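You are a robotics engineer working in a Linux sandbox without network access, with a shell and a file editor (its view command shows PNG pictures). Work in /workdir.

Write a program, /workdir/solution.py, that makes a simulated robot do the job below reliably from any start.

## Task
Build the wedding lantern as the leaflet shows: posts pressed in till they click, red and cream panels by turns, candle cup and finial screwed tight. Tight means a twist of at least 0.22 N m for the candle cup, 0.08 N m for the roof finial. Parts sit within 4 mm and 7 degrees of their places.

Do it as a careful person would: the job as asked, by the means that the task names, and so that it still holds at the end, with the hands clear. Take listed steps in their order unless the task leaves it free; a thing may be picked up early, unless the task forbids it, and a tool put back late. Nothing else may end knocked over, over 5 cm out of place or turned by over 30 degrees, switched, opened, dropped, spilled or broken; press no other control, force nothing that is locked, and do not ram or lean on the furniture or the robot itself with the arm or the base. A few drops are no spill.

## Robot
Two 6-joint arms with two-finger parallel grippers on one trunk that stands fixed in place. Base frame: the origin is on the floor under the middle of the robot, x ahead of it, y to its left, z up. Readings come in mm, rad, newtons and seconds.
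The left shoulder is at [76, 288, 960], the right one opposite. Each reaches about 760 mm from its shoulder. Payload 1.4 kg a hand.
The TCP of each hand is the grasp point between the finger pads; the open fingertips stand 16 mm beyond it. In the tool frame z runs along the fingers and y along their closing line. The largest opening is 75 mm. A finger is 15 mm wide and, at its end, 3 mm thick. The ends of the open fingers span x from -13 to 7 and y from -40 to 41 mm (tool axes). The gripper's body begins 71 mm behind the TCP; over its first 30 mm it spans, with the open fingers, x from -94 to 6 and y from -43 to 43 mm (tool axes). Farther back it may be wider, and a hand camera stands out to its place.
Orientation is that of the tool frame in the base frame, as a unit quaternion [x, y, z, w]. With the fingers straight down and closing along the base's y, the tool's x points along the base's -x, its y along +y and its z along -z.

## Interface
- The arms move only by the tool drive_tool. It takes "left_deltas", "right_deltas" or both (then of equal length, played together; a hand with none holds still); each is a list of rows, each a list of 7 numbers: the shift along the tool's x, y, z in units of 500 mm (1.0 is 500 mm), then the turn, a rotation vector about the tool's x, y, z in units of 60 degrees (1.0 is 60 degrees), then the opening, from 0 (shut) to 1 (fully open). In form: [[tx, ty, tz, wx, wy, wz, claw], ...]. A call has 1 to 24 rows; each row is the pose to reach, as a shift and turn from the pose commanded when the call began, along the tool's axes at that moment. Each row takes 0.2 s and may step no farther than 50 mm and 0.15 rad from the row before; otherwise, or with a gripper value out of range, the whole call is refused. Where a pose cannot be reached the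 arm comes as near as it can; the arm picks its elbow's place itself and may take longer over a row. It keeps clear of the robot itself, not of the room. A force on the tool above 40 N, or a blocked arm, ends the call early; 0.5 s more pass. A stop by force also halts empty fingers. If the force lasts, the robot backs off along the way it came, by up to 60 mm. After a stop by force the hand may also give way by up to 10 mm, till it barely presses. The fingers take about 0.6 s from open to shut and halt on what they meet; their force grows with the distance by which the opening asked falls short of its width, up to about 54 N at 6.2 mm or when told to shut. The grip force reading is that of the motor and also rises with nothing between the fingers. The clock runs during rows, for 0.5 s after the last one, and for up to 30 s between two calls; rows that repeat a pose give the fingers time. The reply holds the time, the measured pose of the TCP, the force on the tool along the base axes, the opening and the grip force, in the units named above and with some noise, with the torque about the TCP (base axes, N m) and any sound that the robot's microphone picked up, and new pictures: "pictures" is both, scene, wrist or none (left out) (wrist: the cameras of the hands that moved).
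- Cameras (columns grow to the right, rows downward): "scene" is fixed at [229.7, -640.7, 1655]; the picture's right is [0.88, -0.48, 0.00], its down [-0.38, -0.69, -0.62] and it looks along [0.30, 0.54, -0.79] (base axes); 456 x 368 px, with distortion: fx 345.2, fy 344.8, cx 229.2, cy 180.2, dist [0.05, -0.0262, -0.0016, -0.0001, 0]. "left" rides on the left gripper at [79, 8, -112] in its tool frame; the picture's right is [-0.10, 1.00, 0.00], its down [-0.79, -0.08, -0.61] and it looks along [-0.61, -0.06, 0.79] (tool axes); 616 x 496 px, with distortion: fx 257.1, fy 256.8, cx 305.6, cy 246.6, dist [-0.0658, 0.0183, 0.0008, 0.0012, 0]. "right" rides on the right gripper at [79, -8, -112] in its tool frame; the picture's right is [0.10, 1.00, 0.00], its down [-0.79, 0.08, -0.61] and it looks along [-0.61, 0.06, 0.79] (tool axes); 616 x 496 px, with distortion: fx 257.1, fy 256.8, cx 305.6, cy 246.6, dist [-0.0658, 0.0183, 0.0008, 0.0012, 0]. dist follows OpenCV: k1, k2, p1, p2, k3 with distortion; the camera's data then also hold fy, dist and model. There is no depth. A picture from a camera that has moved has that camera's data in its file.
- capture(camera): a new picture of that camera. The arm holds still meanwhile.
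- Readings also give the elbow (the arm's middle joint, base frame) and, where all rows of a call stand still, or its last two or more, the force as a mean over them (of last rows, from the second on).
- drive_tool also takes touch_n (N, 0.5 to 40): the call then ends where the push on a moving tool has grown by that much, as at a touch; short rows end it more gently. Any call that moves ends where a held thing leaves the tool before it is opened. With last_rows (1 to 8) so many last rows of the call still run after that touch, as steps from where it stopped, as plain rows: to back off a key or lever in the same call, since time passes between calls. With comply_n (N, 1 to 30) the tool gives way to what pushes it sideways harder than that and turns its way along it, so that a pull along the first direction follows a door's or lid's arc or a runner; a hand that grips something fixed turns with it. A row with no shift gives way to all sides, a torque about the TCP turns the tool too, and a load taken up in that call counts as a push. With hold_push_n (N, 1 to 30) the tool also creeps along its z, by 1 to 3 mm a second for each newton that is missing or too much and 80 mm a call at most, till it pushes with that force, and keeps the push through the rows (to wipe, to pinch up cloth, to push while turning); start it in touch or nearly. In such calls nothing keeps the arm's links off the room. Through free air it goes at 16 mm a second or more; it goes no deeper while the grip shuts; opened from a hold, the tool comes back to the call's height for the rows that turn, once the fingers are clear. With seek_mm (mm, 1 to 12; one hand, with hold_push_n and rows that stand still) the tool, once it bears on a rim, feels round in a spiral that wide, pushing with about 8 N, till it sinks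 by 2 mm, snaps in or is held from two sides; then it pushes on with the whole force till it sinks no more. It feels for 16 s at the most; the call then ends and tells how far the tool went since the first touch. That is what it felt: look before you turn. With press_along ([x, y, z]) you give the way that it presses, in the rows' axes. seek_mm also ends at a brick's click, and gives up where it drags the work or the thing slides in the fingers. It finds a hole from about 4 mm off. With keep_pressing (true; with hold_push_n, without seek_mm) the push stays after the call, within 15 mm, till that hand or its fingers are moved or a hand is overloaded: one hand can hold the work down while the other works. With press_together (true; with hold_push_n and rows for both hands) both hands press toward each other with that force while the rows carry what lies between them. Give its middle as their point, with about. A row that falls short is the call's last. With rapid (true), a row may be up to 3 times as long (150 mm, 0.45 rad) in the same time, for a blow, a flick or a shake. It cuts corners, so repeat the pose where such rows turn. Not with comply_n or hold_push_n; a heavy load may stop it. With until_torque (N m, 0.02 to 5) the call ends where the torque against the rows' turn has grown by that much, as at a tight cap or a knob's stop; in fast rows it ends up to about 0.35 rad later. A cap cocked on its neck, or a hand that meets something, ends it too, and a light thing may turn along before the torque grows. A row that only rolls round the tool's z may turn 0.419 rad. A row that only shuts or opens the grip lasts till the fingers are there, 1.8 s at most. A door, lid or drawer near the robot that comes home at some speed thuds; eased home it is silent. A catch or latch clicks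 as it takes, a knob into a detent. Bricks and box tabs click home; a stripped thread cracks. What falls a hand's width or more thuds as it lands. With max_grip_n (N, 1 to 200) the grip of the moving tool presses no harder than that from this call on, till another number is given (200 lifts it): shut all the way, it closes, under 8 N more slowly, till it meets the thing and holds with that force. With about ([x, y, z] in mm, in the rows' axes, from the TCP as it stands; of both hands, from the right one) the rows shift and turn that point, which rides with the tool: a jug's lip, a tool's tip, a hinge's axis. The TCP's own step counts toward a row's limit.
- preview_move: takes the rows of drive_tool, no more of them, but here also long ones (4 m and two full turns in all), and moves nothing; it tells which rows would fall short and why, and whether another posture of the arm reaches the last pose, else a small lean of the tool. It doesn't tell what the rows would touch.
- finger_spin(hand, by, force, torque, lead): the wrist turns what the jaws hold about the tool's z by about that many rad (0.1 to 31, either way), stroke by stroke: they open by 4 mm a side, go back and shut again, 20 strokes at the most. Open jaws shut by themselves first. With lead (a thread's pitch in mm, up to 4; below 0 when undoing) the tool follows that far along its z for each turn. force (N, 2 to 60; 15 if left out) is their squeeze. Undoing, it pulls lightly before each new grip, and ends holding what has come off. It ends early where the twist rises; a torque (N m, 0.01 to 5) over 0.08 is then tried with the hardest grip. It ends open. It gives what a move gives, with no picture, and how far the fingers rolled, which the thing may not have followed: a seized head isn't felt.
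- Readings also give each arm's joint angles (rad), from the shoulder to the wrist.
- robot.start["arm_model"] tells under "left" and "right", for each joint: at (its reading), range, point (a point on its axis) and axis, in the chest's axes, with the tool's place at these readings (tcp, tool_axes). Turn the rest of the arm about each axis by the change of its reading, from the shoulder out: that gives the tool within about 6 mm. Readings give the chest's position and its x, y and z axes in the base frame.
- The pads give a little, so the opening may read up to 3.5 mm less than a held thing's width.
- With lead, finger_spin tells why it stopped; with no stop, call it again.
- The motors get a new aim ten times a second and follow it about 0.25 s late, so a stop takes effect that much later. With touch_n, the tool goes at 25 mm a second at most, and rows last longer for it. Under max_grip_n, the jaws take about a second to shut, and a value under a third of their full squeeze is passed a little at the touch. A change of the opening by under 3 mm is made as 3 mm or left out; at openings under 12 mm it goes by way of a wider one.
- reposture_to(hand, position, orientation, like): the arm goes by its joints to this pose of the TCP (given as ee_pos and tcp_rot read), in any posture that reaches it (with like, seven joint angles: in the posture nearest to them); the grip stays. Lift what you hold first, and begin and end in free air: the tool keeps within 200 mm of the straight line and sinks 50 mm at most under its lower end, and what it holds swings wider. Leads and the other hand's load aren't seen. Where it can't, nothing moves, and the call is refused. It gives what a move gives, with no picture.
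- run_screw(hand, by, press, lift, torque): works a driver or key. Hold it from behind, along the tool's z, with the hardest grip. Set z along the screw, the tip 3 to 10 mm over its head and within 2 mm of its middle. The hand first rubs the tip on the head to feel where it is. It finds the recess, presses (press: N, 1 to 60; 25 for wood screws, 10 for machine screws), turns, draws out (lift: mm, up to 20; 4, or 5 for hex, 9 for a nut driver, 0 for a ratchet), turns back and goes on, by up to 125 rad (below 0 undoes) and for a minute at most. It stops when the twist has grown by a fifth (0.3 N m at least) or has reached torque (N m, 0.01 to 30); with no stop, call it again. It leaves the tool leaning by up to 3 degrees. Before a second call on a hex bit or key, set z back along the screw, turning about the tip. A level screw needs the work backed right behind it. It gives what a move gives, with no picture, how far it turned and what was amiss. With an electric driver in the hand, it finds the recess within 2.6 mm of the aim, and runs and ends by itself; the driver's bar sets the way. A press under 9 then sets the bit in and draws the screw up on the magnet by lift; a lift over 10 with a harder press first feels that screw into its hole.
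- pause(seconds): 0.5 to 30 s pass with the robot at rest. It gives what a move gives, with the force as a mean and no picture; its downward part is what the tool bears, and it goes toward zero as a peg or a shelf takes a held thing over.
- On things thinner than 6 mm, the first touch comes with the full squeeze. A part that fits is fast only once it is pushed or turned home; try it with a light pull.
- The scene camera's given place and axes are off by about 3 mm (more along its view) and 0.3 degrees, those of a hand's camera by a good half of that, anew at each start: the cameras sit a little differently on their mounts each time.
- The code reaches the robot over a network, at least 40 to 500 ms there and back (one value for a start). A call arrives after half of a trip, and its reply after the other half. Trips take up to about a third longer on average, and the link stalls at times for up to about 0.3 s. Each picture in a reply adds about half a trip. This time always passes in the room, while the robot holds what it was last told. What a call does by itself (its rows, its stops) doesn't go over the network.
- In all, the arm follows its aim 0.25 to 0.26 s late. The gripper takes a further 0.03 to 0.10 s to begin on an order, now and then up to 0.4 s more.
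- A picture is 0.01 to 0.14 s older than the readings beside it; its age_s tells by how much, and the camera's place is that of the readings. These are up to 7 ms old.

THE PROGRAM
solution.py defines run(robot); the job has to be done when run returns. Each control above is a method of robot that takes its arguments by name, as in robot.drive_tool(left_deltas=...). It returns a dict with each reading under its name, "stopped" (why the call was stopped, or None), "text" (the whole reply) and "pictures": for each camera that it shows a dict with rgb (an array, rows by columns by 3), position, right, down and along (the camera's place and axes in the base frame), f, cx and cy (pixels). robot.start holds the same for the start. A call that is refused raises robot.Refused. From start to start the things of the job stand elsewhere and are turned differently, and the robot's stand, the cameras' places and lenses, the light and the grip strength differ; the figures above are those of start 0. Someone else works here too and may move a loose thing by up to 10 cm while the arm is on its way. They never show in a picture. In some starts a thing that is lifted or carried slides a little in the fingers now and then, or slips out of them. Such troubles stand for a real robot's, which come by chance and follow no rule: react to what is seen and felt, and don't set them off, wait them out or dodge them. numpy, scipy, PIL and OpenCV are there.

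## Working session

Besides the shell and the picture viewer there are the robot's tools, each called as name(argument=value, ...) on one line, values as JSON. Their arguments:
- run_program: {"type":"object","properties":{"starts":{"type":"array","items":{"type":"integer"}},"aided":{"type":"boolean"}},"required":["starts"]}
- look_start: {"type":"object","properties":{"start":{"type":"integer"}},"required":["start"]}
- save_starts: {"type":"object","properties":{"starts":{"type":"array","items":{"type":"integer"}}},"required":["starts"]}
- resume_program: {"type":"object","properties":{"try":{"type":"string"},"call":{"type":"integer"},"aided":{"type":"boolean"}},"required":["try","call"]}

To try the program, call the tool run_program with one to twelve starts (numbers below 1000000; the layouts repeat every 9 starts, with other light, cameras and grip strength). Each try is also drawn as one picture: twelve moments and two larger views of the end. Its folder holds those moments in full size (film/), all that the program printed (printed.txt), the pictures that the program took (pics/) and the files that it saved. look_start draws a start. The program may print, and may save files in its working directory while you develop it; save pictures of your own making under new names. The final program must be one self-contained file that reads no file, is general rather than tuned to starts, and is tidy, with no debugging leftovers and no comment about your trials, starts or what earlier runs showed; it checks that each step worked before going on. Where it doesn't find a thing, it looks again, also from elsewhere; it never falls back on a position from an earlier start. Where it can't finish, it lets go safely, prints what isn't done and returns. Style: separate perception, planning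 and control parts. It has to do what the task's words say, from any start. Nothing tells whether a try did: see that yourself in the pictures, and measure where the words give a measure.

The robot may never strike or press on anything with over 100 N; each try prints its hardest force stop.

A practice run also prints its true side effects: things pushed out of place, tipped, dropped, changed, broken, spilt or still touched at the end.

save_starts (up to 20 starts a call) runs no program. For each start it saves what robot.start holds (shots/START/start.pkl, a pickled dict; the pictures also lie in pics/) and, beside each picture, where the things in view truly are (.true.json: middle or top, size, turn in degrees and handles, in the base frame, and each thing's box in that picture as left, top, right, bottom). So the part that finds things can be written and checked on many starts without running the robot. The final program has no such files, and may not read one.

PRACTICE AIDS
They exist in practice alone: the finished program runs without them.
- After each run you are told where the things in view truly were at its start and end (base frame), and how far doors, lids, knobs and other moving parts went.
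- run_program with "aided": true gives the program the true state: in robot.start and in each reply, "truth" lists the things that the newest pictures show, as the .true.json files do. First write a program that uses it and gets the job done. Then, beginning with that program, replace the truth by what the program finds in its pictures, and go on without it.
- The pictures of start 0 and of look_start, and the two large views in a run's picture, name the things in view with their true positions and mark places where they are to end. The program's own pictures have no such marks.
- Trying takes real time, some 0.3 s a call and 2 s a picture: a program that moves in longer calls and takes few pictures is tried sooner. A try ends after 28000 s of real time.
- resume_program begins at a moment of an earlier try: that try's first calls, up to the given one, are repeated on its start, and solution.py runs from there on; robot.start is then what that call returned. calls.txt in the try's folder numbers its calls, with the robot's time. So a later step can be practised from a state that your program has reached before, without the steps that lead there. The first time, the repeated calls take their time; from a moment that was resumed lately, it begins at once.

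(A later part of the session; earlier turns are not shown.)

```bash
cd /workdir/src; cat e_planning.py
```

```text
# ======================================================================================
# Planning
# ======================================================================================

RISE = 28.0             # how far over a grip the open fingers come and go
SEARCH = np.r_[np.zeros((2, 3)), ring(0.9, 0, 4), ring(1.7, 0, 6)]      # aims round a seat, try after try


class Stuck(Exception):
    """A step can't be done as things stand."""


def grip_pose(place, heading, pitch):
    return hand_pose(place, heading, pitch) @ level(*-PAD)


def round_grips(height, period=0.0, pitches=range(5, 80, 5)):
    """Grips on an upright cylinder as (penalty, tool poses that the thing's symmetry makes alike)."""
    step = period or 10 * DEG
    return [(pitch / 40, [grip_pose(Z * height, first + heading, pitch * DEG)
                          for heading in np.arange(0, 2 * np.pi - 1e-6, step)])
            for pitch in pitches for first in np.arange(0, step - 1e-6, 10 * DEG)]


def panel_grips():
    groups = []
    for pitch, ahead, depth in itertools.product(range(-15, 60, 5), (0, 5, 9), (5, 9, 14)):
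        grip = grip_pose((0, ahead, PANEL_TOP - depth), np.pi / 2, pitch * DEG)
        groups.append((abs(pitch - 15) / 60 + ahead / 30 + (14 - depth) / 30, [grip, level(yaw=np.pi) @ grip]))
    return groups


def crown_grips():
    groups = []
    for pitch, way in itertools.product(range(10, 70, 5), (-1, 1)):
        grip = grip_pose((52, 0, 11), way * np.pi / 2, pitch * DEG)
        groups.append((pitch / 40, [level(yaw=(index + 0.5) * np.pi / 3) @ grip for index in range(6)]))
    return groups


def eaves_grips():
    """Grips from above and below on the roof's edge, with the lower fingertip just off the table."""
    return [(0.0, [level(yaw=(index + 0.5) * np.pi / 3) @ hand_pose((-59.5, 0, 14), 0, 65 * DEG) @ level(z=-16, yaw=roll)])
            for index in range(6) for roll in (-np.pi / 2, np.pi / 2)]


def scooped(tool):
    """Where open fingers that reach under an edge go to lift it till it lies flat between them."""
    tips, ahead = apply(tool, 16 * Z), unit(tool[:3, 2] * [1, 1, 0])
    return pose(turn(np.cross(ahead, Z) * 15 * DEG), tips + 18 * Z + 4 * ahead) @ level(*-tips) @ tool


def alike(shape, where):
    """The poses that the symmetry of a shape makes the same."""
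    return [where @ level(yaw=yaw) for yaw in np.arange(0, 2 * np.pi - 1e-6, shape.period or 10 * DEG)]


def nearest_alike(shape, yaw, keyed=True):
    """The turn nearest to a given one at which a shape looks as it does unturned; any turn if it isn't keyed."""
    return yaw - wrap(yaw, shape.period) if shape.period and keyed else yaw


def nearest_seat(thing, goal):
    """The pose just like a goal that is nearest to the thing's present turn."""
    return goal @ level(yaw=nearest_alike(thing.shape, yaw_of(inverse(goal) @ thing.pose)))


def sits(thing, base, seat):
    return thing.parent is base and math.dist(thing.mean[:3, 3], seat[:3, 3]) < 3.5


def tool_for(thing, goal):
    """The tool pose that brings a held thing to a goal."""
    return nearest_seat(thing, goal) @ inverse(thing.mean)


def stand(side, azimuth, out, up, pitch):
    """A tool pose that faces away from the shoulder; the angles are given in degrees."""
    place = SHOULDER[side] * [1, 1, 0] + turn(Z * azimuth * DEG) @ [out, 0, up]
    return hand_pose(place, azimuth * DEG, pitch * DEG)


def rest_pose(side):
    return stand(side, -10 * MIRROR[side], 300, 1000, 10)


OUTLOOKS = [(side, stand(side, *where)) for side, *where in (
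    ("left", -25, 400, 1000, 15), ("right", 25, 400, 1000, 15), ("right", 30, 470, 940, 25), ("left", -35, 470, 940, 25),
    ("left", 5, 430, 980, 20), ("right", -10, 430, 980, 20), ("right", 45, 400, 960, 10), ("left", -50, 400, 960, 10))]


@dataclasses.dataclass
class Handling:
    """How a part is held and put in."""

    grips: list
    width: float                # of the part between the pads
    depth: float                # how far over its seat it first meets the lantern
    play: np.ndarray            # how exactly it lies in its seat
    keyed: bool = True          # whether its seat sets its turn
    rolls: bool = False         # whether it is held by a round hub
    sideways: bool = False      # whether the fingers come from the side, not from above
    lift: float = 20.0          # how far it is raised straight out of where it waits
    hover: float = 4.0          # how far over that depth it is lined up
    slack: float = 0.8          # how near it has to be lined up
    rest: float = 2.0           # how far over its seat it may come to rest before it is pressed or screwed
    squeeze: float = 200.0
    spare: float = 16.0         # how much wider than the part the fingers open
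    outside: float = 0.0        # how far outside its seat it is brought first
    ahead: float = 0.0          # how far ahead of its seat it is aimed
    watched: bool = False       # whether it takes the other hand's camera to see it go in
    lead: float = 0.0           # how far it sinks for each turn on its thread
    torque: float = 0.0         # to which it is tightened, in N m

    @property
    def opening(self):
        return self.width + self.spare

    @property
    def height(self):
        """Where the pads hold it."""
        return apply(self.grips[0][1][0], PAD)[2]

    def mouth(self, seat):
        """Points round where the part goes in."""
        return apply(seat, ring(7, self.depth + 1, 8))

    def retreat(self, tool):
        """From a grip to where the open fingers are clear of the part."""
        return RISE * (-unit(tool[:3, 2] * [1, 1, 0]) + 0.2 * Z if self.sideways else Z)

    def approach(self, seat):
        """From the seat to where the part is brought first."""
        return Z * (self.depth + self.hover + 6) + seat[:3, 0] * self.outside


DECK = Handling(round_grips(DECK_TOP + 11, np.pi / 3), 32.4, STUD_TOP - FOOT_TOP, spread(0.2, 1, 0.4, 0.3),
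                keyed=False, rolls=True, slack=1.0, rest=3, spare=20, watched=True)
CUP = Handling(round_grips(21), 40, 8, spread(0.7, 0, 0.4, 0.7), rest=6.8, lead=1.25, torque=0.33)
CANDLE = Handling(round_grips(29), 31, CUP_TOP - CUP_FLOOR, spread(0.3, 0, 0.4, 0.4), slack=0.6, rest=3, squeeze=20)
POST = Handling(round_grips(96), 12.8, POST_FOOT, spread(0.2, 0, 0.15, 0.3), lift=22, rest=9.7, spare=18)
PANEL = Handling(panel_grips(), 5, SLOT_DEPTH, np.array([0.2 * DEG, 1.0 * DEG, 0.4 * DEG, 0.2, 0.4, 0.2]),
                 lift=30, slack=0.5, outside=18, ahead=0.5, watched=True)
CROWN = Handling(crown_grips(), 24.2, POST_TOP - POST_SHOULDER, spread(0.2, 0.5, 0.5, 0.5), rest=3)
ROOF = Handling(round_grips(48, np.pi / 3, range(5, 90, 5)), 26, CROWN_TOP - ROOF_SEAT, spread(0.3, 1.5, 1, 0.5),
                rolls=True, rest=3, spare=20, watched=True)
EAVES = Handling(eaves_grips(), 10, 0, np.zeros(6), squeeze=8, spare=10, sideways=True)
FINIAL = Handling(round_grips(11.5), 24, ROOF_STUD_TOP - ROOF_HUB_TOP, spread(0.7, 0, 0.4, 0.7),
                  hover=7.5, slack=0.6, rest=11, lead=1.37, torque=0.17)


def righting(shape, how):
    """How a part that has tipped over is held, so that it can be turned about the line between the pads."""
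    place = apply(shape.lie, Z * 0.8 * how.height)
    headings = (0, np.pi) if shape.period else (0,)
    grips = [(abs(pitch) / 100, [turned @ grip_pose(place, heading, pitch * DEG) for turned in alike(shape, np.eye(4))])
             for heading in headings for pitch in range(-45, 66, 5)]
    return dataclasses.replace(how, grips=grips, depth=20, lift=30)


class Room:
    """What one arm, with all it carries, has to keep clear of."""

    def __init__(self, world, side, ignored=(), with_other_arm=True):
        self.arm, self.eye = world.arms[side], world.cameras[side].mean[:3, 3]
        carried = world.load_of(self.arm)
        self.load = [(thing.shape, inverse(self.arm.pose) @ thing.pose) for thing in carried if thing not in ignored]
        self.obstacles = []
        for thing in world.things:
            is_near = thing.found or (thing.root in (world.foot, world.rack) and thing.root.haunts)
            if is_near and thing not in carried and thing not in ignored:
                self.add(thing.shape, thing.pose)
        for other in world.arms.values():
            for shape, where in other.bodies() if with_other_arm and other is not self.arm else ():
                self.add(shape, where, 15.0)

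    def add(self, shape, where, berth=0.0):
        self.obstacles.append((shape, inverse(where), apply(where, shape.cloud), apply(where, shape.middle), berth))

    def gap(self, bodies, limit):
        """The least distance of these bodies from the obstacles and the table, up to a limit."""
        least = limit
        for shape, where in bodies:
            middle, cloud, back = apply(where, shape.middle), apply(where, shape.cloud), inverse(where)
            least = min(least, cloud[:, 2].min() - TABLE_Z)
            for other, other_back, other_cloud, other_middle, berth in self.obstacles:
                if math.dist(middle, other_middle) < shape.radius + other.radius + least + berth and least > -5:
                    least = min(other.distance(apply(other_back, cloud), least + berth),
                                shape.distance(apply(back, other_cloud), least + berth)) - berth
        return least

    def clearance(self, angles, width, limit=20.0, loaded=True):
        bodies = self.arm.bodies(angles, width)
        load = [(shape, bodies[0][1] @ held) for shape, held in self.load if loaded]
        return min(self.gap(bodies[:1] + load, limit), self.gap(bodies[1:], limit + 6) - 6)

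    def strain(self, tool, *moves):
        """How awkward a tool pose, and those that these moves lead to from it, are for the joints."""
        postures = [self.arm.angles_for(shifted(tool, move)) for move in (np.zeros(3), *moves)]
        margin = min(map(joint_margin, postures))
        if margin < 0.05:
            return np.inf
        elbow, (*_, swing, roll) = min(angles[2] for angles in postures), postures[0]
        return 6 * max(0.3 - margin, 0) + 2 * max(1.05 - elbow, 0) + 0.15 * roll ** 2 + 0.3 * (swing - np.pi / 2) ** 2

    def screened(self, tool, points):
        """The share of these points that the hand's camera can't see from a tool pose."""
        hidden = np.zeros(len(points), bool)
        for shape, back, *_ in self.obstacles:
            hidden |= shape.hides(apply(back @ tool, self.eye), apply(back, points), 2.0, 12.0)
        return hidden.mean()

    def best_pose(self, tools, how, seat=None):
        """The easiest of these tool poses for taking a part, or for putting it into a seat in plain view, as (cost, pose)."""
        best, approach = (np.inf, None), Z * RISE if seat is None else how.approach(seat)
        for cost, index in sorted((self.strain(tool, approach, Z * RISE), index) for index, tool in enumerate(tools)):
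            if cost >= best[0]:
                break
            tool = tools[index]
            raised = tool if how.sideways else shifted(tool, Z * approach[2] / 2)
            stages = ((tool, how.width), (tool, how.opening), (raised, how.opening), (shifted(tool, how.retreat(tool)), how.opening))
            gap = min(self.clearance(self.arm.angles_for(where), width, 8.0, loaded=False) for where, width in stages)
            cost += (8 - gap) ** 2 / 40
            if seat is not None:
                cost += 2 * self.screened(raised, how.mouth(seat))
            if gap > 1 and cost < best[0]:
                best = cost, tool
        return best

    def plain_view(self, tool, points):
        """A free pose near a tool pose at which these points, which ride on the tool, show against the table."""
        best = np.inf, tool
        for away, heading in [(0, 0), *itertools.product((20, 40, 60, 85), np.arange(12) * np.pi / 6)]:
            moved = shifted(tool, turn(Z * heading) @ X * away)
            eye, angles = apply(moved, self.eye), self.arm.angles_for(moved)
            rays = apply(moved, points) - eye
            cost = away + 200 * self.screened(moved, eye + rays * (TABLE_Z - eye[2]) / np.minimum(rays[:, 2:], -1))
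            if cost < best[0] and joint_margin(angles) > 0.08 and self.clearance(angles, self.arm.width) > 9:
                best = cost, moved
        return best[1]

    def route(self, goal, width):
        """A free way to a posture, as a list of joint angles with straight lines between them."""
        ends = [self.arm.angles, goal]
        if joint_margin(ends[1]) < 0:
            raise Stuck("a place is out of reach")
        if self.shortest_way(ends, width, 12.0):
            return ends
        nodes = ends + self.via_points([self.arm.pose, self.arm.bodies(goal)[0][1]])
        for berth in (12.0, 7.0, 3.5):
            way = self.shortest_way(nodes, width, berth)
            if way:
                return way
        raise Stuck("there is no free way for the arm")

    def shortest_way(self, nodes, width, berth):
        """A way from the first node to the second that keeps a berth, or less of it near its ends."""
        end_gaps = np.array([self.clearance(angles, width, berth) for angles in nodes[:2]])
        end_gaps = np.minimum(0.7 * end_gaps, end_gaps - 0.7)
        places = np.array([tool_pose(self.arm.side, angles)[:3, 3] for angles in nodes])
        turns = np.linalg.norm(np.array(nodes)[:, None] - nodes, axis=2)
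        lengths = np.linalg.norm(places[:, None] - places, axis=2) + 100 * turns + 30

        def is_free(first, second):
            count = int(lengths[first, second] / 14) + 2
            for share in sorted(np.linspace(0, 1, count), key=lambda share: abs(share - 0.5)):
                angles = nodes[first] + share * (nodes[second] - nodes[first])
                away = np.linalg.norm(tool_pose(self.arm.side, angles)[:3, 3] - places[:2], axis=1)
                if self.clearance(angles, width, berth + 1) < min(berth, (end_gaps + away * berth / 90).min()):
                    return False
            return True

        checked = set()
        while True:
            distances, before = dijkstra(lengths, indices=0, return_predecessors=True)
            if np.isinf(distances[1]):
                return None
            way = [1]
            while way[0] != 0:
                way.insert(0, before[way[0]])
            for leg in zip(way, way[1:]):
                if leg not in checked and not is_free(*leg):
                    lengths[leg] = lengths[leg[::-1]] = np.inf
                    break
                checked.add(leg)
            else:
                return [nodes[index] for index in way]

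    def via_points(self, tools):
        """Postures above and short of these tool poses, pitched up as far as the reach asks."""
        nodes = []
        for tool, up, back in itertools.product(tools, (0, 30, 70, 120, 170), (0, 50, 120)):
            inward = -turn(Z * bearing(self.arm.side, tool[:3, 3])) @ X
            for pitch in np.arange(0, 60, 8) * DEG if up or back else ():
                lifted = pose(turn(np.cross(Z, inward) * pitch) @ tool[:3, :3], tool[:3, 3] + Z * up + inward * back)
                angles = self.arm.angles_for(lifted)
                if joint_margin(angles) > 0.06:
                    nodes += [angles] if self.clearance(angles, self.arm.width) > 6 else []
                    break
        return nodes


def plan_transfer(world, thing, how, goal, sides=SIDES, start=None):
    """The arm and the grip, in the thing's frame, that best take it to a pose or one just like it."""
    best, start = (np.inf, None, None), thing.pose if start is None else start
    for side in sides:
        room = Room(world, side, world.load_of(thing), with_other_arm=False)
        for penalty, group in sorted(how.grips, key=lambda grip: grip[0]):
            if penalty >= best[0]:
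                break
            cost = penalty + room.best_pose([goal @ grip for grip in group], how, goal)[0]
            if cost < best[0]:
                taking, tool = room.best_pose([start @ grip for grip in group], how)
                if cost + taking < best[0]:
                    best = cost + taking, side, inverse(start) @ tool
    return best[1:]


def plan_putting(world, thing, how, goal):
    """The best tool pose for putting a held thing at a pose or one just like it, or None."""
    tools = [where @ inverse(thing.mean) for where in alike(thing.shape, goal)]
    return Room(world, thing.parent.side, [thing], with_other_arm=False).best_pose(tools, how, goal)[1]


def can_bring(world, thing, how, goal, sides=SIDES):
    """Whether a hand can take a thing to a pose; if it is held, then in its present grip."""
    if thing.is_held:
        return plan_putting(world, thing, how, goal) is not None
    return plan_transfer(world, thing, how, goal, sides)[0] is not None


def plan_outlook(world, side, tool):
    """A tool pose for looking, drawn back as far as it takes to be well clear of everything."""
    room = Room(world, side)
    for back in range(0, 200, 40):
        drawn = shifted(tool, -back * turn(Z * bearing(side, tool[:3, 3])) @ X)
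        angles = room.arm.angles_for(drawn)
        if joint_margin(angles) > 0.05 and room.clearance(angles, room.arm.width, 30) > 25:
            return drawn
    raise Stuck("there is no room to look")


def plan_watch(world, side, thing, goal):
    """A free tool pose from which a hand's camera sees the other hand put a thing in, from the side."""
    room, worker = Room(world, side), thing.parent
    for shape, where in worker.bodies(worker.angles_for(goal @ inverse(thing.mean))):
        room.add(shape, where, 15.0)
    points = np.vstack([apply(where, thing.shape.cloud[::5]) for where in (goal, thing.pose)])
    middle, other_way = points.mean(0), unit((thing.place - world.cameras[worker.side].place)[:2])
    sight, best = turn(-Y * 17 * DEG) @ Z, (np.inf, None)
    for turned, pitch, away in itertools.product(range(-80, 81, 20), (15, 30, 45, 60), (230, 280, 330, 400)):
        heading = bearing(side, middle) + turned * DEG
        tool = hand_pose((0, 0, 0), heading, pitch * DEG)
        tool[:3, 3] = middle - apply(tool, room.eye + away * sight)
        cost = room.strain(tool) + away / 200 + 1.5 * (other_way @ [np.cos(heading), np.sin(heading)]) ** 2
        if cost < best[0]:
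            cost += 4 * room.screened(tool, points)
        if cost < best[0] and room.clearance(room.arm.angles_for(tool), room.arm.width, 25) > 20:
            best = cost, tool
    return best[1]


def plan_stroke(world, thing, how):
    """The arm, the first and last heading and the pitch of the best clockwise stroke round a screwed part."""
    best, place = (-8, None), thing.place + Z * how.height
    for side, pitch in itertools.product(SIDES, np.arange(10, 65, 5) * DEG):
        room, run = Room(world, side, [thing], with_other_arm=False), []
        for heading in bearing(side, place) + np.arange(55, -56, -5) * DEG:
            angles = room.arm.angles_for(grip_pose(place, heading, pitch))
            if joint_margin(angles) < 0.12 or room.clearance(angles, how.opening, 8.0) < 4:
                run = []
                continue
            run = run if sum(ease for _, ease in run) > 0 else []
            run.append((heading, min((angles[2] - Arm.STRETCHED) / (8 * DEG) + 0.5, 1)))
            score, middle = sum(ease for _, ease in run) - pitch / (8 * DEG), run[len(run) // 2][0]
            if len(run) > 2 and score > best[0] and room.best_pose([grip_pose(place, middle, pitch)], how)[0] < np.inf:
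                best = score, side, run[0][0], heading, pitch
    if best[1] is None:
        raise Stuck(f"there is no room to turn the {thing.name}")
    return best[1:]


def gaps(places, things):
    """How far places on the table are from the nearest of these things, as seen from above."""
    result = np.full(len(places), 500.0)
    for thing in things:
        edges = ConvexHull(apply(thing.pose, thing.shape.cloud)[:, :2]).equations
        result = np.minimum(result, (places[:, :2] @ edges[:, :2].T + edges[:, 2]).max(1))
    return result


def lack(amount, wanted):
    return np.maximum(wanted - amount, 0) ** 2


def plan_site(world, table):
    """Where the lantern has to stand for the right hand to reach all its slots, and the left its top."""
    places = table.places
    costs = (lack(-world.arms["right"].reach(places), -466) / 55
             + lack(-world.arms["left"].reach(places), -590) / 1500 + lack(table.margin(places), 78) / 45
             + lack(gaps(places, [world.rack]), 125) / 300 + np.linalg.norm(places - world.foot.place, axis=1) / 150)
    return places[costs.argmin()]


def corner_yaw(site):
    """The deck's turn at which a corner points at the right shoulder."""
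    return bearing("right", site)


def plan_slots(deck):
    """The slots of the three red panels and of the three cream ones between them."""
    far_corner = round((corner_yaw(deck.place) - yaw_of(deck.pose)) / (np.pi / 3))
    return [slot_pose(far_corner + step) for step in (-1, -3, 1, -2, 0, 2)]


def distance_from_way(places, start, end):
    along = np.clip((places - start) @ (end - start) / max(math.dist(start, end) ** 2, 1), 0, 1)
    return np.linalg.norm(places - start - np.multiply.outer(along, end - start), axis=-1)


def in_the_way(thing, start, site):
    """Whether a thing stands too near the lantern's way to its site."""
    size = thing.shape.radius
    return distance_from_way(thing.place, start, site) < size + 75 or math.dist(thing.place, site) < max(size + 100, 160)


def plan_spots(world, table, thing, site, arm):
    """Free places just over the table, the best first, where a thing can wait for an arm out of the lantern's way."""
    places, size = table.places, thing.shape.radius
    room = gaps(places, [other for other in world.known() if other is not thing])
    costs = (arm.reach(places) / 100 + np.linalg.norm(places - thing.place, axis=1) / 300
             + lack(table.margin(places), size + 45) / 60 + lack(room, size + 50) / 200
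             + lack(gaps(places, [world.rack]), size + 110) / 1000
             + lack(np.linalg.norm(places - site, axis=1), size + 150) / 400
             + lack(distance_from_way(places, world.foot.place, site), size + 100) / 20)
    for other in (world.crown, world.roof):
        if other is not thing and other.parent is None:
            costs += lack(distance_from_way(places, SHOULDER["left"] * [1, 1, 0] + Z * TABLE_Z, other.place), size + 90) / 1500
    costs[(room < size + 6) | (table.margin(places) < 0.7 * size) | (arm.reach(places) > 660)] = np.inf
    while costs.min() < np.inf:
        spot = places[costs.argmin()]
        costs[np.linalg.norm(places - spot, axis=1) < 25] = np.inf
        yield level(*spot + 3 * Z)


def plan_righting(world, table, thing, how):
    """Poses just over the table from which a tipped thing sinks to rest more upright, then such that lead to those."""
    spots = [level(*thing.place[:2], TABLE_Z + 3)]
    for arm in world.arms.values():
        inner = (spot for spot in plan_spots(world, table, thing, world.foot.place, arm) if table.margin(spot[:3, 3]) > 60)
        spots += itertools.islice(inner, 2)
    spots = [spot @ level(yaw=yaw * DEG) for spot in spots for yaw in range(0, 360, 20)]
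    spots = [spot for spot in spots if table.margin(apply(spot, -50 * X)) > 35]     # it rolls on a little

    def raised(angle):
        lie = Tipped(thing.shape.upright, max(tilt_of(thing.shape.lie) / DEG - angle, 0)).lie
        return [spot @ lie @ inverse(thing.shape.lie) for spot in spots]

    goals = raised(77) + raised(62)
    yield from goals
    for start in raised(0):
        if can_bring(world, thing, how, start) and any(plan_transfer(world, thing, how, goal, start=start)[0] for goal in goals):
            yield start
```

```bash
cd /workdir/runs/035_start87; ls -la --time-style=full-iso . pics | grep -v json | tail -8;  ls -la --time-style=full-iso . ; cat pics/274_right.json; python3 - <<EOF
from PIL import Image
ims=[Image.open(f'pics/{n}_right.png').rotate(180) for n in (264,274)]
W=sum(i.width for i in ims); o=Image.new('RGB',(W,ims[0].height)); x=0
for i in ims: o.paste(i,(x,0)); x+=i.width
o.resize((int(W*1.4),int(ims[0].height*1.4)),Image.LANCZOS).save('/workdir/view/a.png')
EOF
```

```text
-rw-r--r-- 1 agent agent 365547 1970-01-01 00:00:00.000000000 +0000 250_right.png
-rw-r--r-- 1 agent agent 366233 1970-01-01 00:00:00.000000000 +0000 252_right.png
-rw-r--r-- 1 agent agent 364540 1970-01-01 00:00:00.000000000 +0000 254_right.png
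-rw-r--r-- 1 agent agent 365240 1970-01-01 00:00:00.000000000 +0000 256_right.png
-rw-r--r-- 1 agent agent 367490 1970-01-01 00:00:00.000000000 +0000 260_right.png
-rw-r--r-- 1 agent agent 347326 1970-01-01 00:00:00.000000000 +0000 264_right.png
-rw-r--r-- 1 agent agent 342389 1970-01-01 00:00:00.000000000 +0000 266_right.png
-rw-r--r-- 1 agent agent 356399 1970-01-01 00:00:00.000000000 +0000 274_right.png
total 13060
drwxr-xr-x   5 agent agent    4096 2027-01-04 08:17:08.233787117 +0000 .
drwxr-xr-x 147 agent agent    4096 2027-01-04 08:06:07.449759246 +0000 ..
drwxr-xr-x   2 agent agent   16384 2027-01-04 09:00:11.801266089 +0000 .link
-rw-r--r--   1 agent agent 3296103 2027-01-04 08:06:26.469434424 +0000 cp_s0.pkl
-rw-r--r--   1 agent agent 3296104 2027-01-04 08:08:02.629574623 +0000 cp_s1.pkl
-rw-r--r--   1 agent agent 3296105 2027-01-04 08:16:19.474906514 +0000 cp_s2.pkl
-rw-r--r--   1 agent agent 3296106 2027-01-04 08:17:08.237687932 +0000 cp_s3.pkl
-rw-r--r--   1 agent agent   13826 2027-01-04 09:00:11.794603834 +0000 log.txt
drwxr-xr-x   2 agent agent    4096 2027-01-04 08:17:36.809788322 +0000 looks
drwxr-xr-x   2 agent agent    4096 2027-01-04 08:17:36.786751332 +0000 pics
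-rw-r--r--   1 agent agent      41 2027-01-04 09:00:11.794603834 +0000 printed.txt
-rw-r--r--   1 agent agent  130767 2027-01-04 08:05:48.770119959 +0000 solution.py
{"position": [421.1, -160.9, 887.2], "right": [0.124, 0.9914, -0.0403], "down": [0.3424, -0.0046, 0.9395], "along": [0.9313, -0.1303, -0.3401], "f": 257.1, "cx": 305.6, "cy": 246.6, "fy": 256.8, "dist": [-0.0658, 0.0183, 0.0008, 0.0012, 0], "model": "radial", "age_s": 0.032}
```

View /workdir/view/a.png

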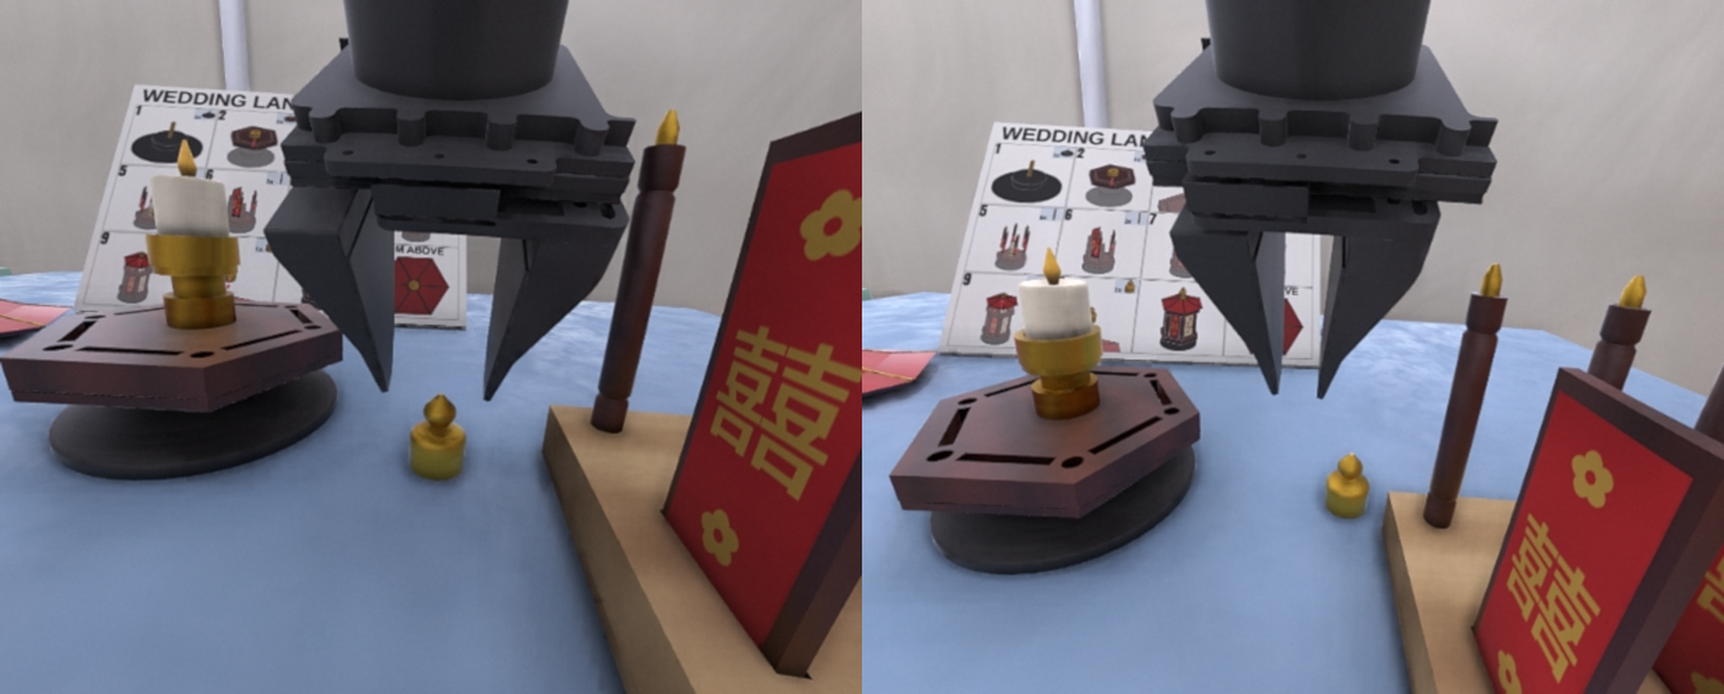

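```bash
cd /workdir/dev; cat util.py | head -60; cat mock2.py; grep -n "HAND\|def bodies\|def hand_shape\|def gripper" ../src/*.py | head -20
```

```text
from sol import *
import sol,pickle,json,time
np.set_printoptions(precision=2, suppress=True, linewidth=200)
def shot(i):
    s=pickle.load(open(f'/workdir/shots/{i}/start.pkl','rb')); tr={}
    for c in('scene','left','right'):
        for t in json.load(open(f'/workdir/shots/{i}/pics/000_{c}.true.json'))['things']: tr[(t['name'],tuple(t['centre']))]=t
    return s,list(tr.values())
NAMES={'lantern deck':'deck','lantern roof':'roof','lantern crown':'crown','candle cup':'cup','battery candle':'candle'}
def truth_poses(tr):
    o={NAMES[t['name']]:level(*t['centre'][:2],740,t['yaw']*DEG) for t in tr if t['name'] in NAMES}
    P=[t for t in tr if t['name']=='wedding panel']
    if len(P)==3: o['rack']=level(*np.mean([t['centre'][:2] for t in P],0),740,P[0]['yaw']*DEG)@level(81,27)
    return o
def overlay(v,things=None,scale=2,crop=None,gamma=.8):
    im=(255*(np.clip(v.rgb[...,::-1],0,255)/255.)**gamma).astype(np.uint8); im=cv2.resize(im,None,fx=scale,fy=scale,interpolation=cv2.INTER_CUBIC); al=[]
    for t in things or v.world.known():
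        o=Outline(v,t)
        if not len(o): continue
        o.search(2); ok=((np.abs(o.misses())<.8)&(o.strengths>3.5)).any(1); al.append(o.pixels)
        for p,k in zip(o.pixels,ok): cv2.circle(im,tuple(np.round(((p+.5)*scale-.5)*16).astype(int).tolist()),14,(0,255,0) if k else (255,0,255),-1,cv2.LINE_AA,4)
    if crop is not None and al:
        al=np.vstack(al); a=np.maximum((al.min(0)-crop)*scale,0).astype(int); b=((al.max(0)+crop)*scale).astype(int); im=im[a[1]:b[1],a[0]:b[0]]
    return im if v.name=='scene' else im[::-1,::-1].copy()
def grid(ims,cols=3,out='a'):
    h=max(i.shape[0] for i in ims); w=max(i.shape[1] for i in ims)
    ims=[np.pad(i,((0,h-i.shape[0]),(0,w-i.shape[1]),(0,0))) for i in ims]
    while len(ims)%cols: ims.append(np.zeros_like(ims[0]))
    cv2.imwrite(f'/workdir/view/{out}.png',np.vstack([np.hstack(ims[i:i+cols]) for i in range(0,len(ims),cols)]))
FOOT=[(599,-68),(618,-72),(567,-82),(572,-97),(569,-97),(606,-150),(603,-55),(585,-45),(583,10)]
FIN=[(506,-158),(492,-100),(423,-119),(506,-190),(440,-129),(483,-169),(550,-177),(438,-85),(560,-101)]
def layout(i):
    s,tr=shot(i); w=World(s); tp=truth_poses(tr); tp['foot']=level(*FOOT[i%9],740); tp['finial']=level(*FIN[i%9],740)
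    for n,T in tp.items(): getattr(w,n).put(None,T,np.zeros(6))
    for t in w.things: t.found=True
    for a in w.arms.values(): a.mean[:6]=np.array([0,-1.5,.5,3.4,0,0])*DEG; a.mean[18]=13
    return w
def hp(side,T):
    y=T[:3,1]; h=np.arctan2(-y[0],y[1]); return 'h%+.0f p%.0f'%(wrap(h-bearing(side,T[:3,3]))/DEG, np.arctan2(T[:3,2]@[np.cos(h),np.sin(h),0],-T[2,2])/DEG)
import glob
_h=open('/workdir/dev/harness.py').read(); exec(_h[_h.index('def snapshot'):_h.index('_observe, _view')])
class Lazy:
    def __init__(s,d): s.d=d
    def __iter__(s): return iter(sorted(int(f[-8:-4]) for f in glob.glob(s.d+'/looks/*.pkl')))
    def __getitem__(s,n):
        l=pickle.load(open(s.d+'/looks/%04d.pkl'%n,'rb')); l['pic']['rgb']=cv2.imdecode(l['pic']['rgb'],1); return l
def load(run):
    d=glob.glob('/workdir/runs/%03d_*'%run) if isinstance(run,int) else glob.glob('/workdir/runs/%03d_start%s'%(int(run.split('.')[0]),run.split('.')[1] if '.' in run else '*'))
    L=pickle.load(open((glob.glob(d[0]+'/log.pkl')+glob.glob(d[0]+'/cp_*.pkl'))[0],'rb')); L['w']=World(L['start']); L['by']={l['n']:l for l in L['looks']} if 'looks' in L else Lazy(d[0]); L['dir']=d[0]; return L
def at(L,n,redo=True):
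    l=L['by'][n]; w=L['w']; restore(w,l['snap']); w.belief.covariance=w.belief.covariance.astype(float); v=View(w,l['name'],l['pic'])
    v.first=[t for nm in l.get('first',[]) for t in w.things if t.name==nm]
    if redo: v.seen=observe(v,v.first)
    elif 'after' in l: w.belief.restore([np.r_[m, f.mean[len(m):]] if m.ndim == 1 else m for f, m in zip(w.belief.frames, l['after'])])
    return v
def label(im,s): cv2.putText(im,str(s),(3,14),0,.5,(0,255,255),1); return im
def rect(v,T,w,z0,z1,s=8,step=5,g=.6):
    e=apply(inverse(T),v.camera.place); d=unit(np.r_[-e[:2],0]); e=np.cross(d,Z)
    a=np.arange(-w,w,1/s); z=np.arange(z1,z0,-1/s); P=apply(T,a[None,:,None]*e+z[:,None,None]*Z)
    im=cv2.remap(v.rgb,v.pixels(P).astype(np.float32),None,cv2.INTER_CUBIC)[...,::-1]; im=(255*(np.clip(im,0,255)/255.)**g).astype(np.uint8).copy()
from mock import *
patch(False)
sol.print=lambda *a:print('    !',*a)
Builder.ATTEMPTS=6
for i in map(int,sys.argv[1:]):
    b=make(i); w=b.world; rg=np.random.default_rng(i+1000); moved=set(); pk=b.pick; log=[]
    def pick(thing,how,goal,sides=SIDES):
        if thing.parent is None and thing not in moved:
            moved.add(thing)
            if rg.random()<.6:
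                for _ in range(50):
                    p=thing.place+turn(Z*rg.uniform(0,6.3))@X*rg.uniform(30,100); r=np.linalg.norm(thing.shape.cloud[:,:2],axis=1).max()
                    if b.table.margin(p)>r and gaps(p[None],[t for t in w.known() if t is not thing and (t.parent is None or t is w.deck)])[0]>r+12 and min(a.reach(p) for a in w.arms.values())<700:
                        thing.mean=shifted(thing.mean,p-thing.place); log.append((thing.name,p[:2].round().tolist())); raise Stuck('moved')
        new=not thing.is_held; h=pk(thing,how,goal,sides)
        if new and rg.random()<.15 and (thing,1) not in moved:
            moved.add((thing,1)); a=rg.uniform(-15,15); SW[thing]=a; log.append((thing.name,round(a)))
        return h
    SW={}
    def slip(v,t):
        if t in SW: t.mean=level(*PAD)@pose(turn(Y*SW.pop(t)*DEG))@level(*-PAD)@t.mean
        return True
    sol.follow_slip=slip; sol.print=lambda *a:'moved' in a[0] or print('    !',*a,log[-1:])
    b.pick=pick; print(i,end=''); play(b)
../src/b_shapes.py:269:def gripper_shape(width):
../src/c_belief.py:237:    def bodies(self, angles=None, width=None):
```

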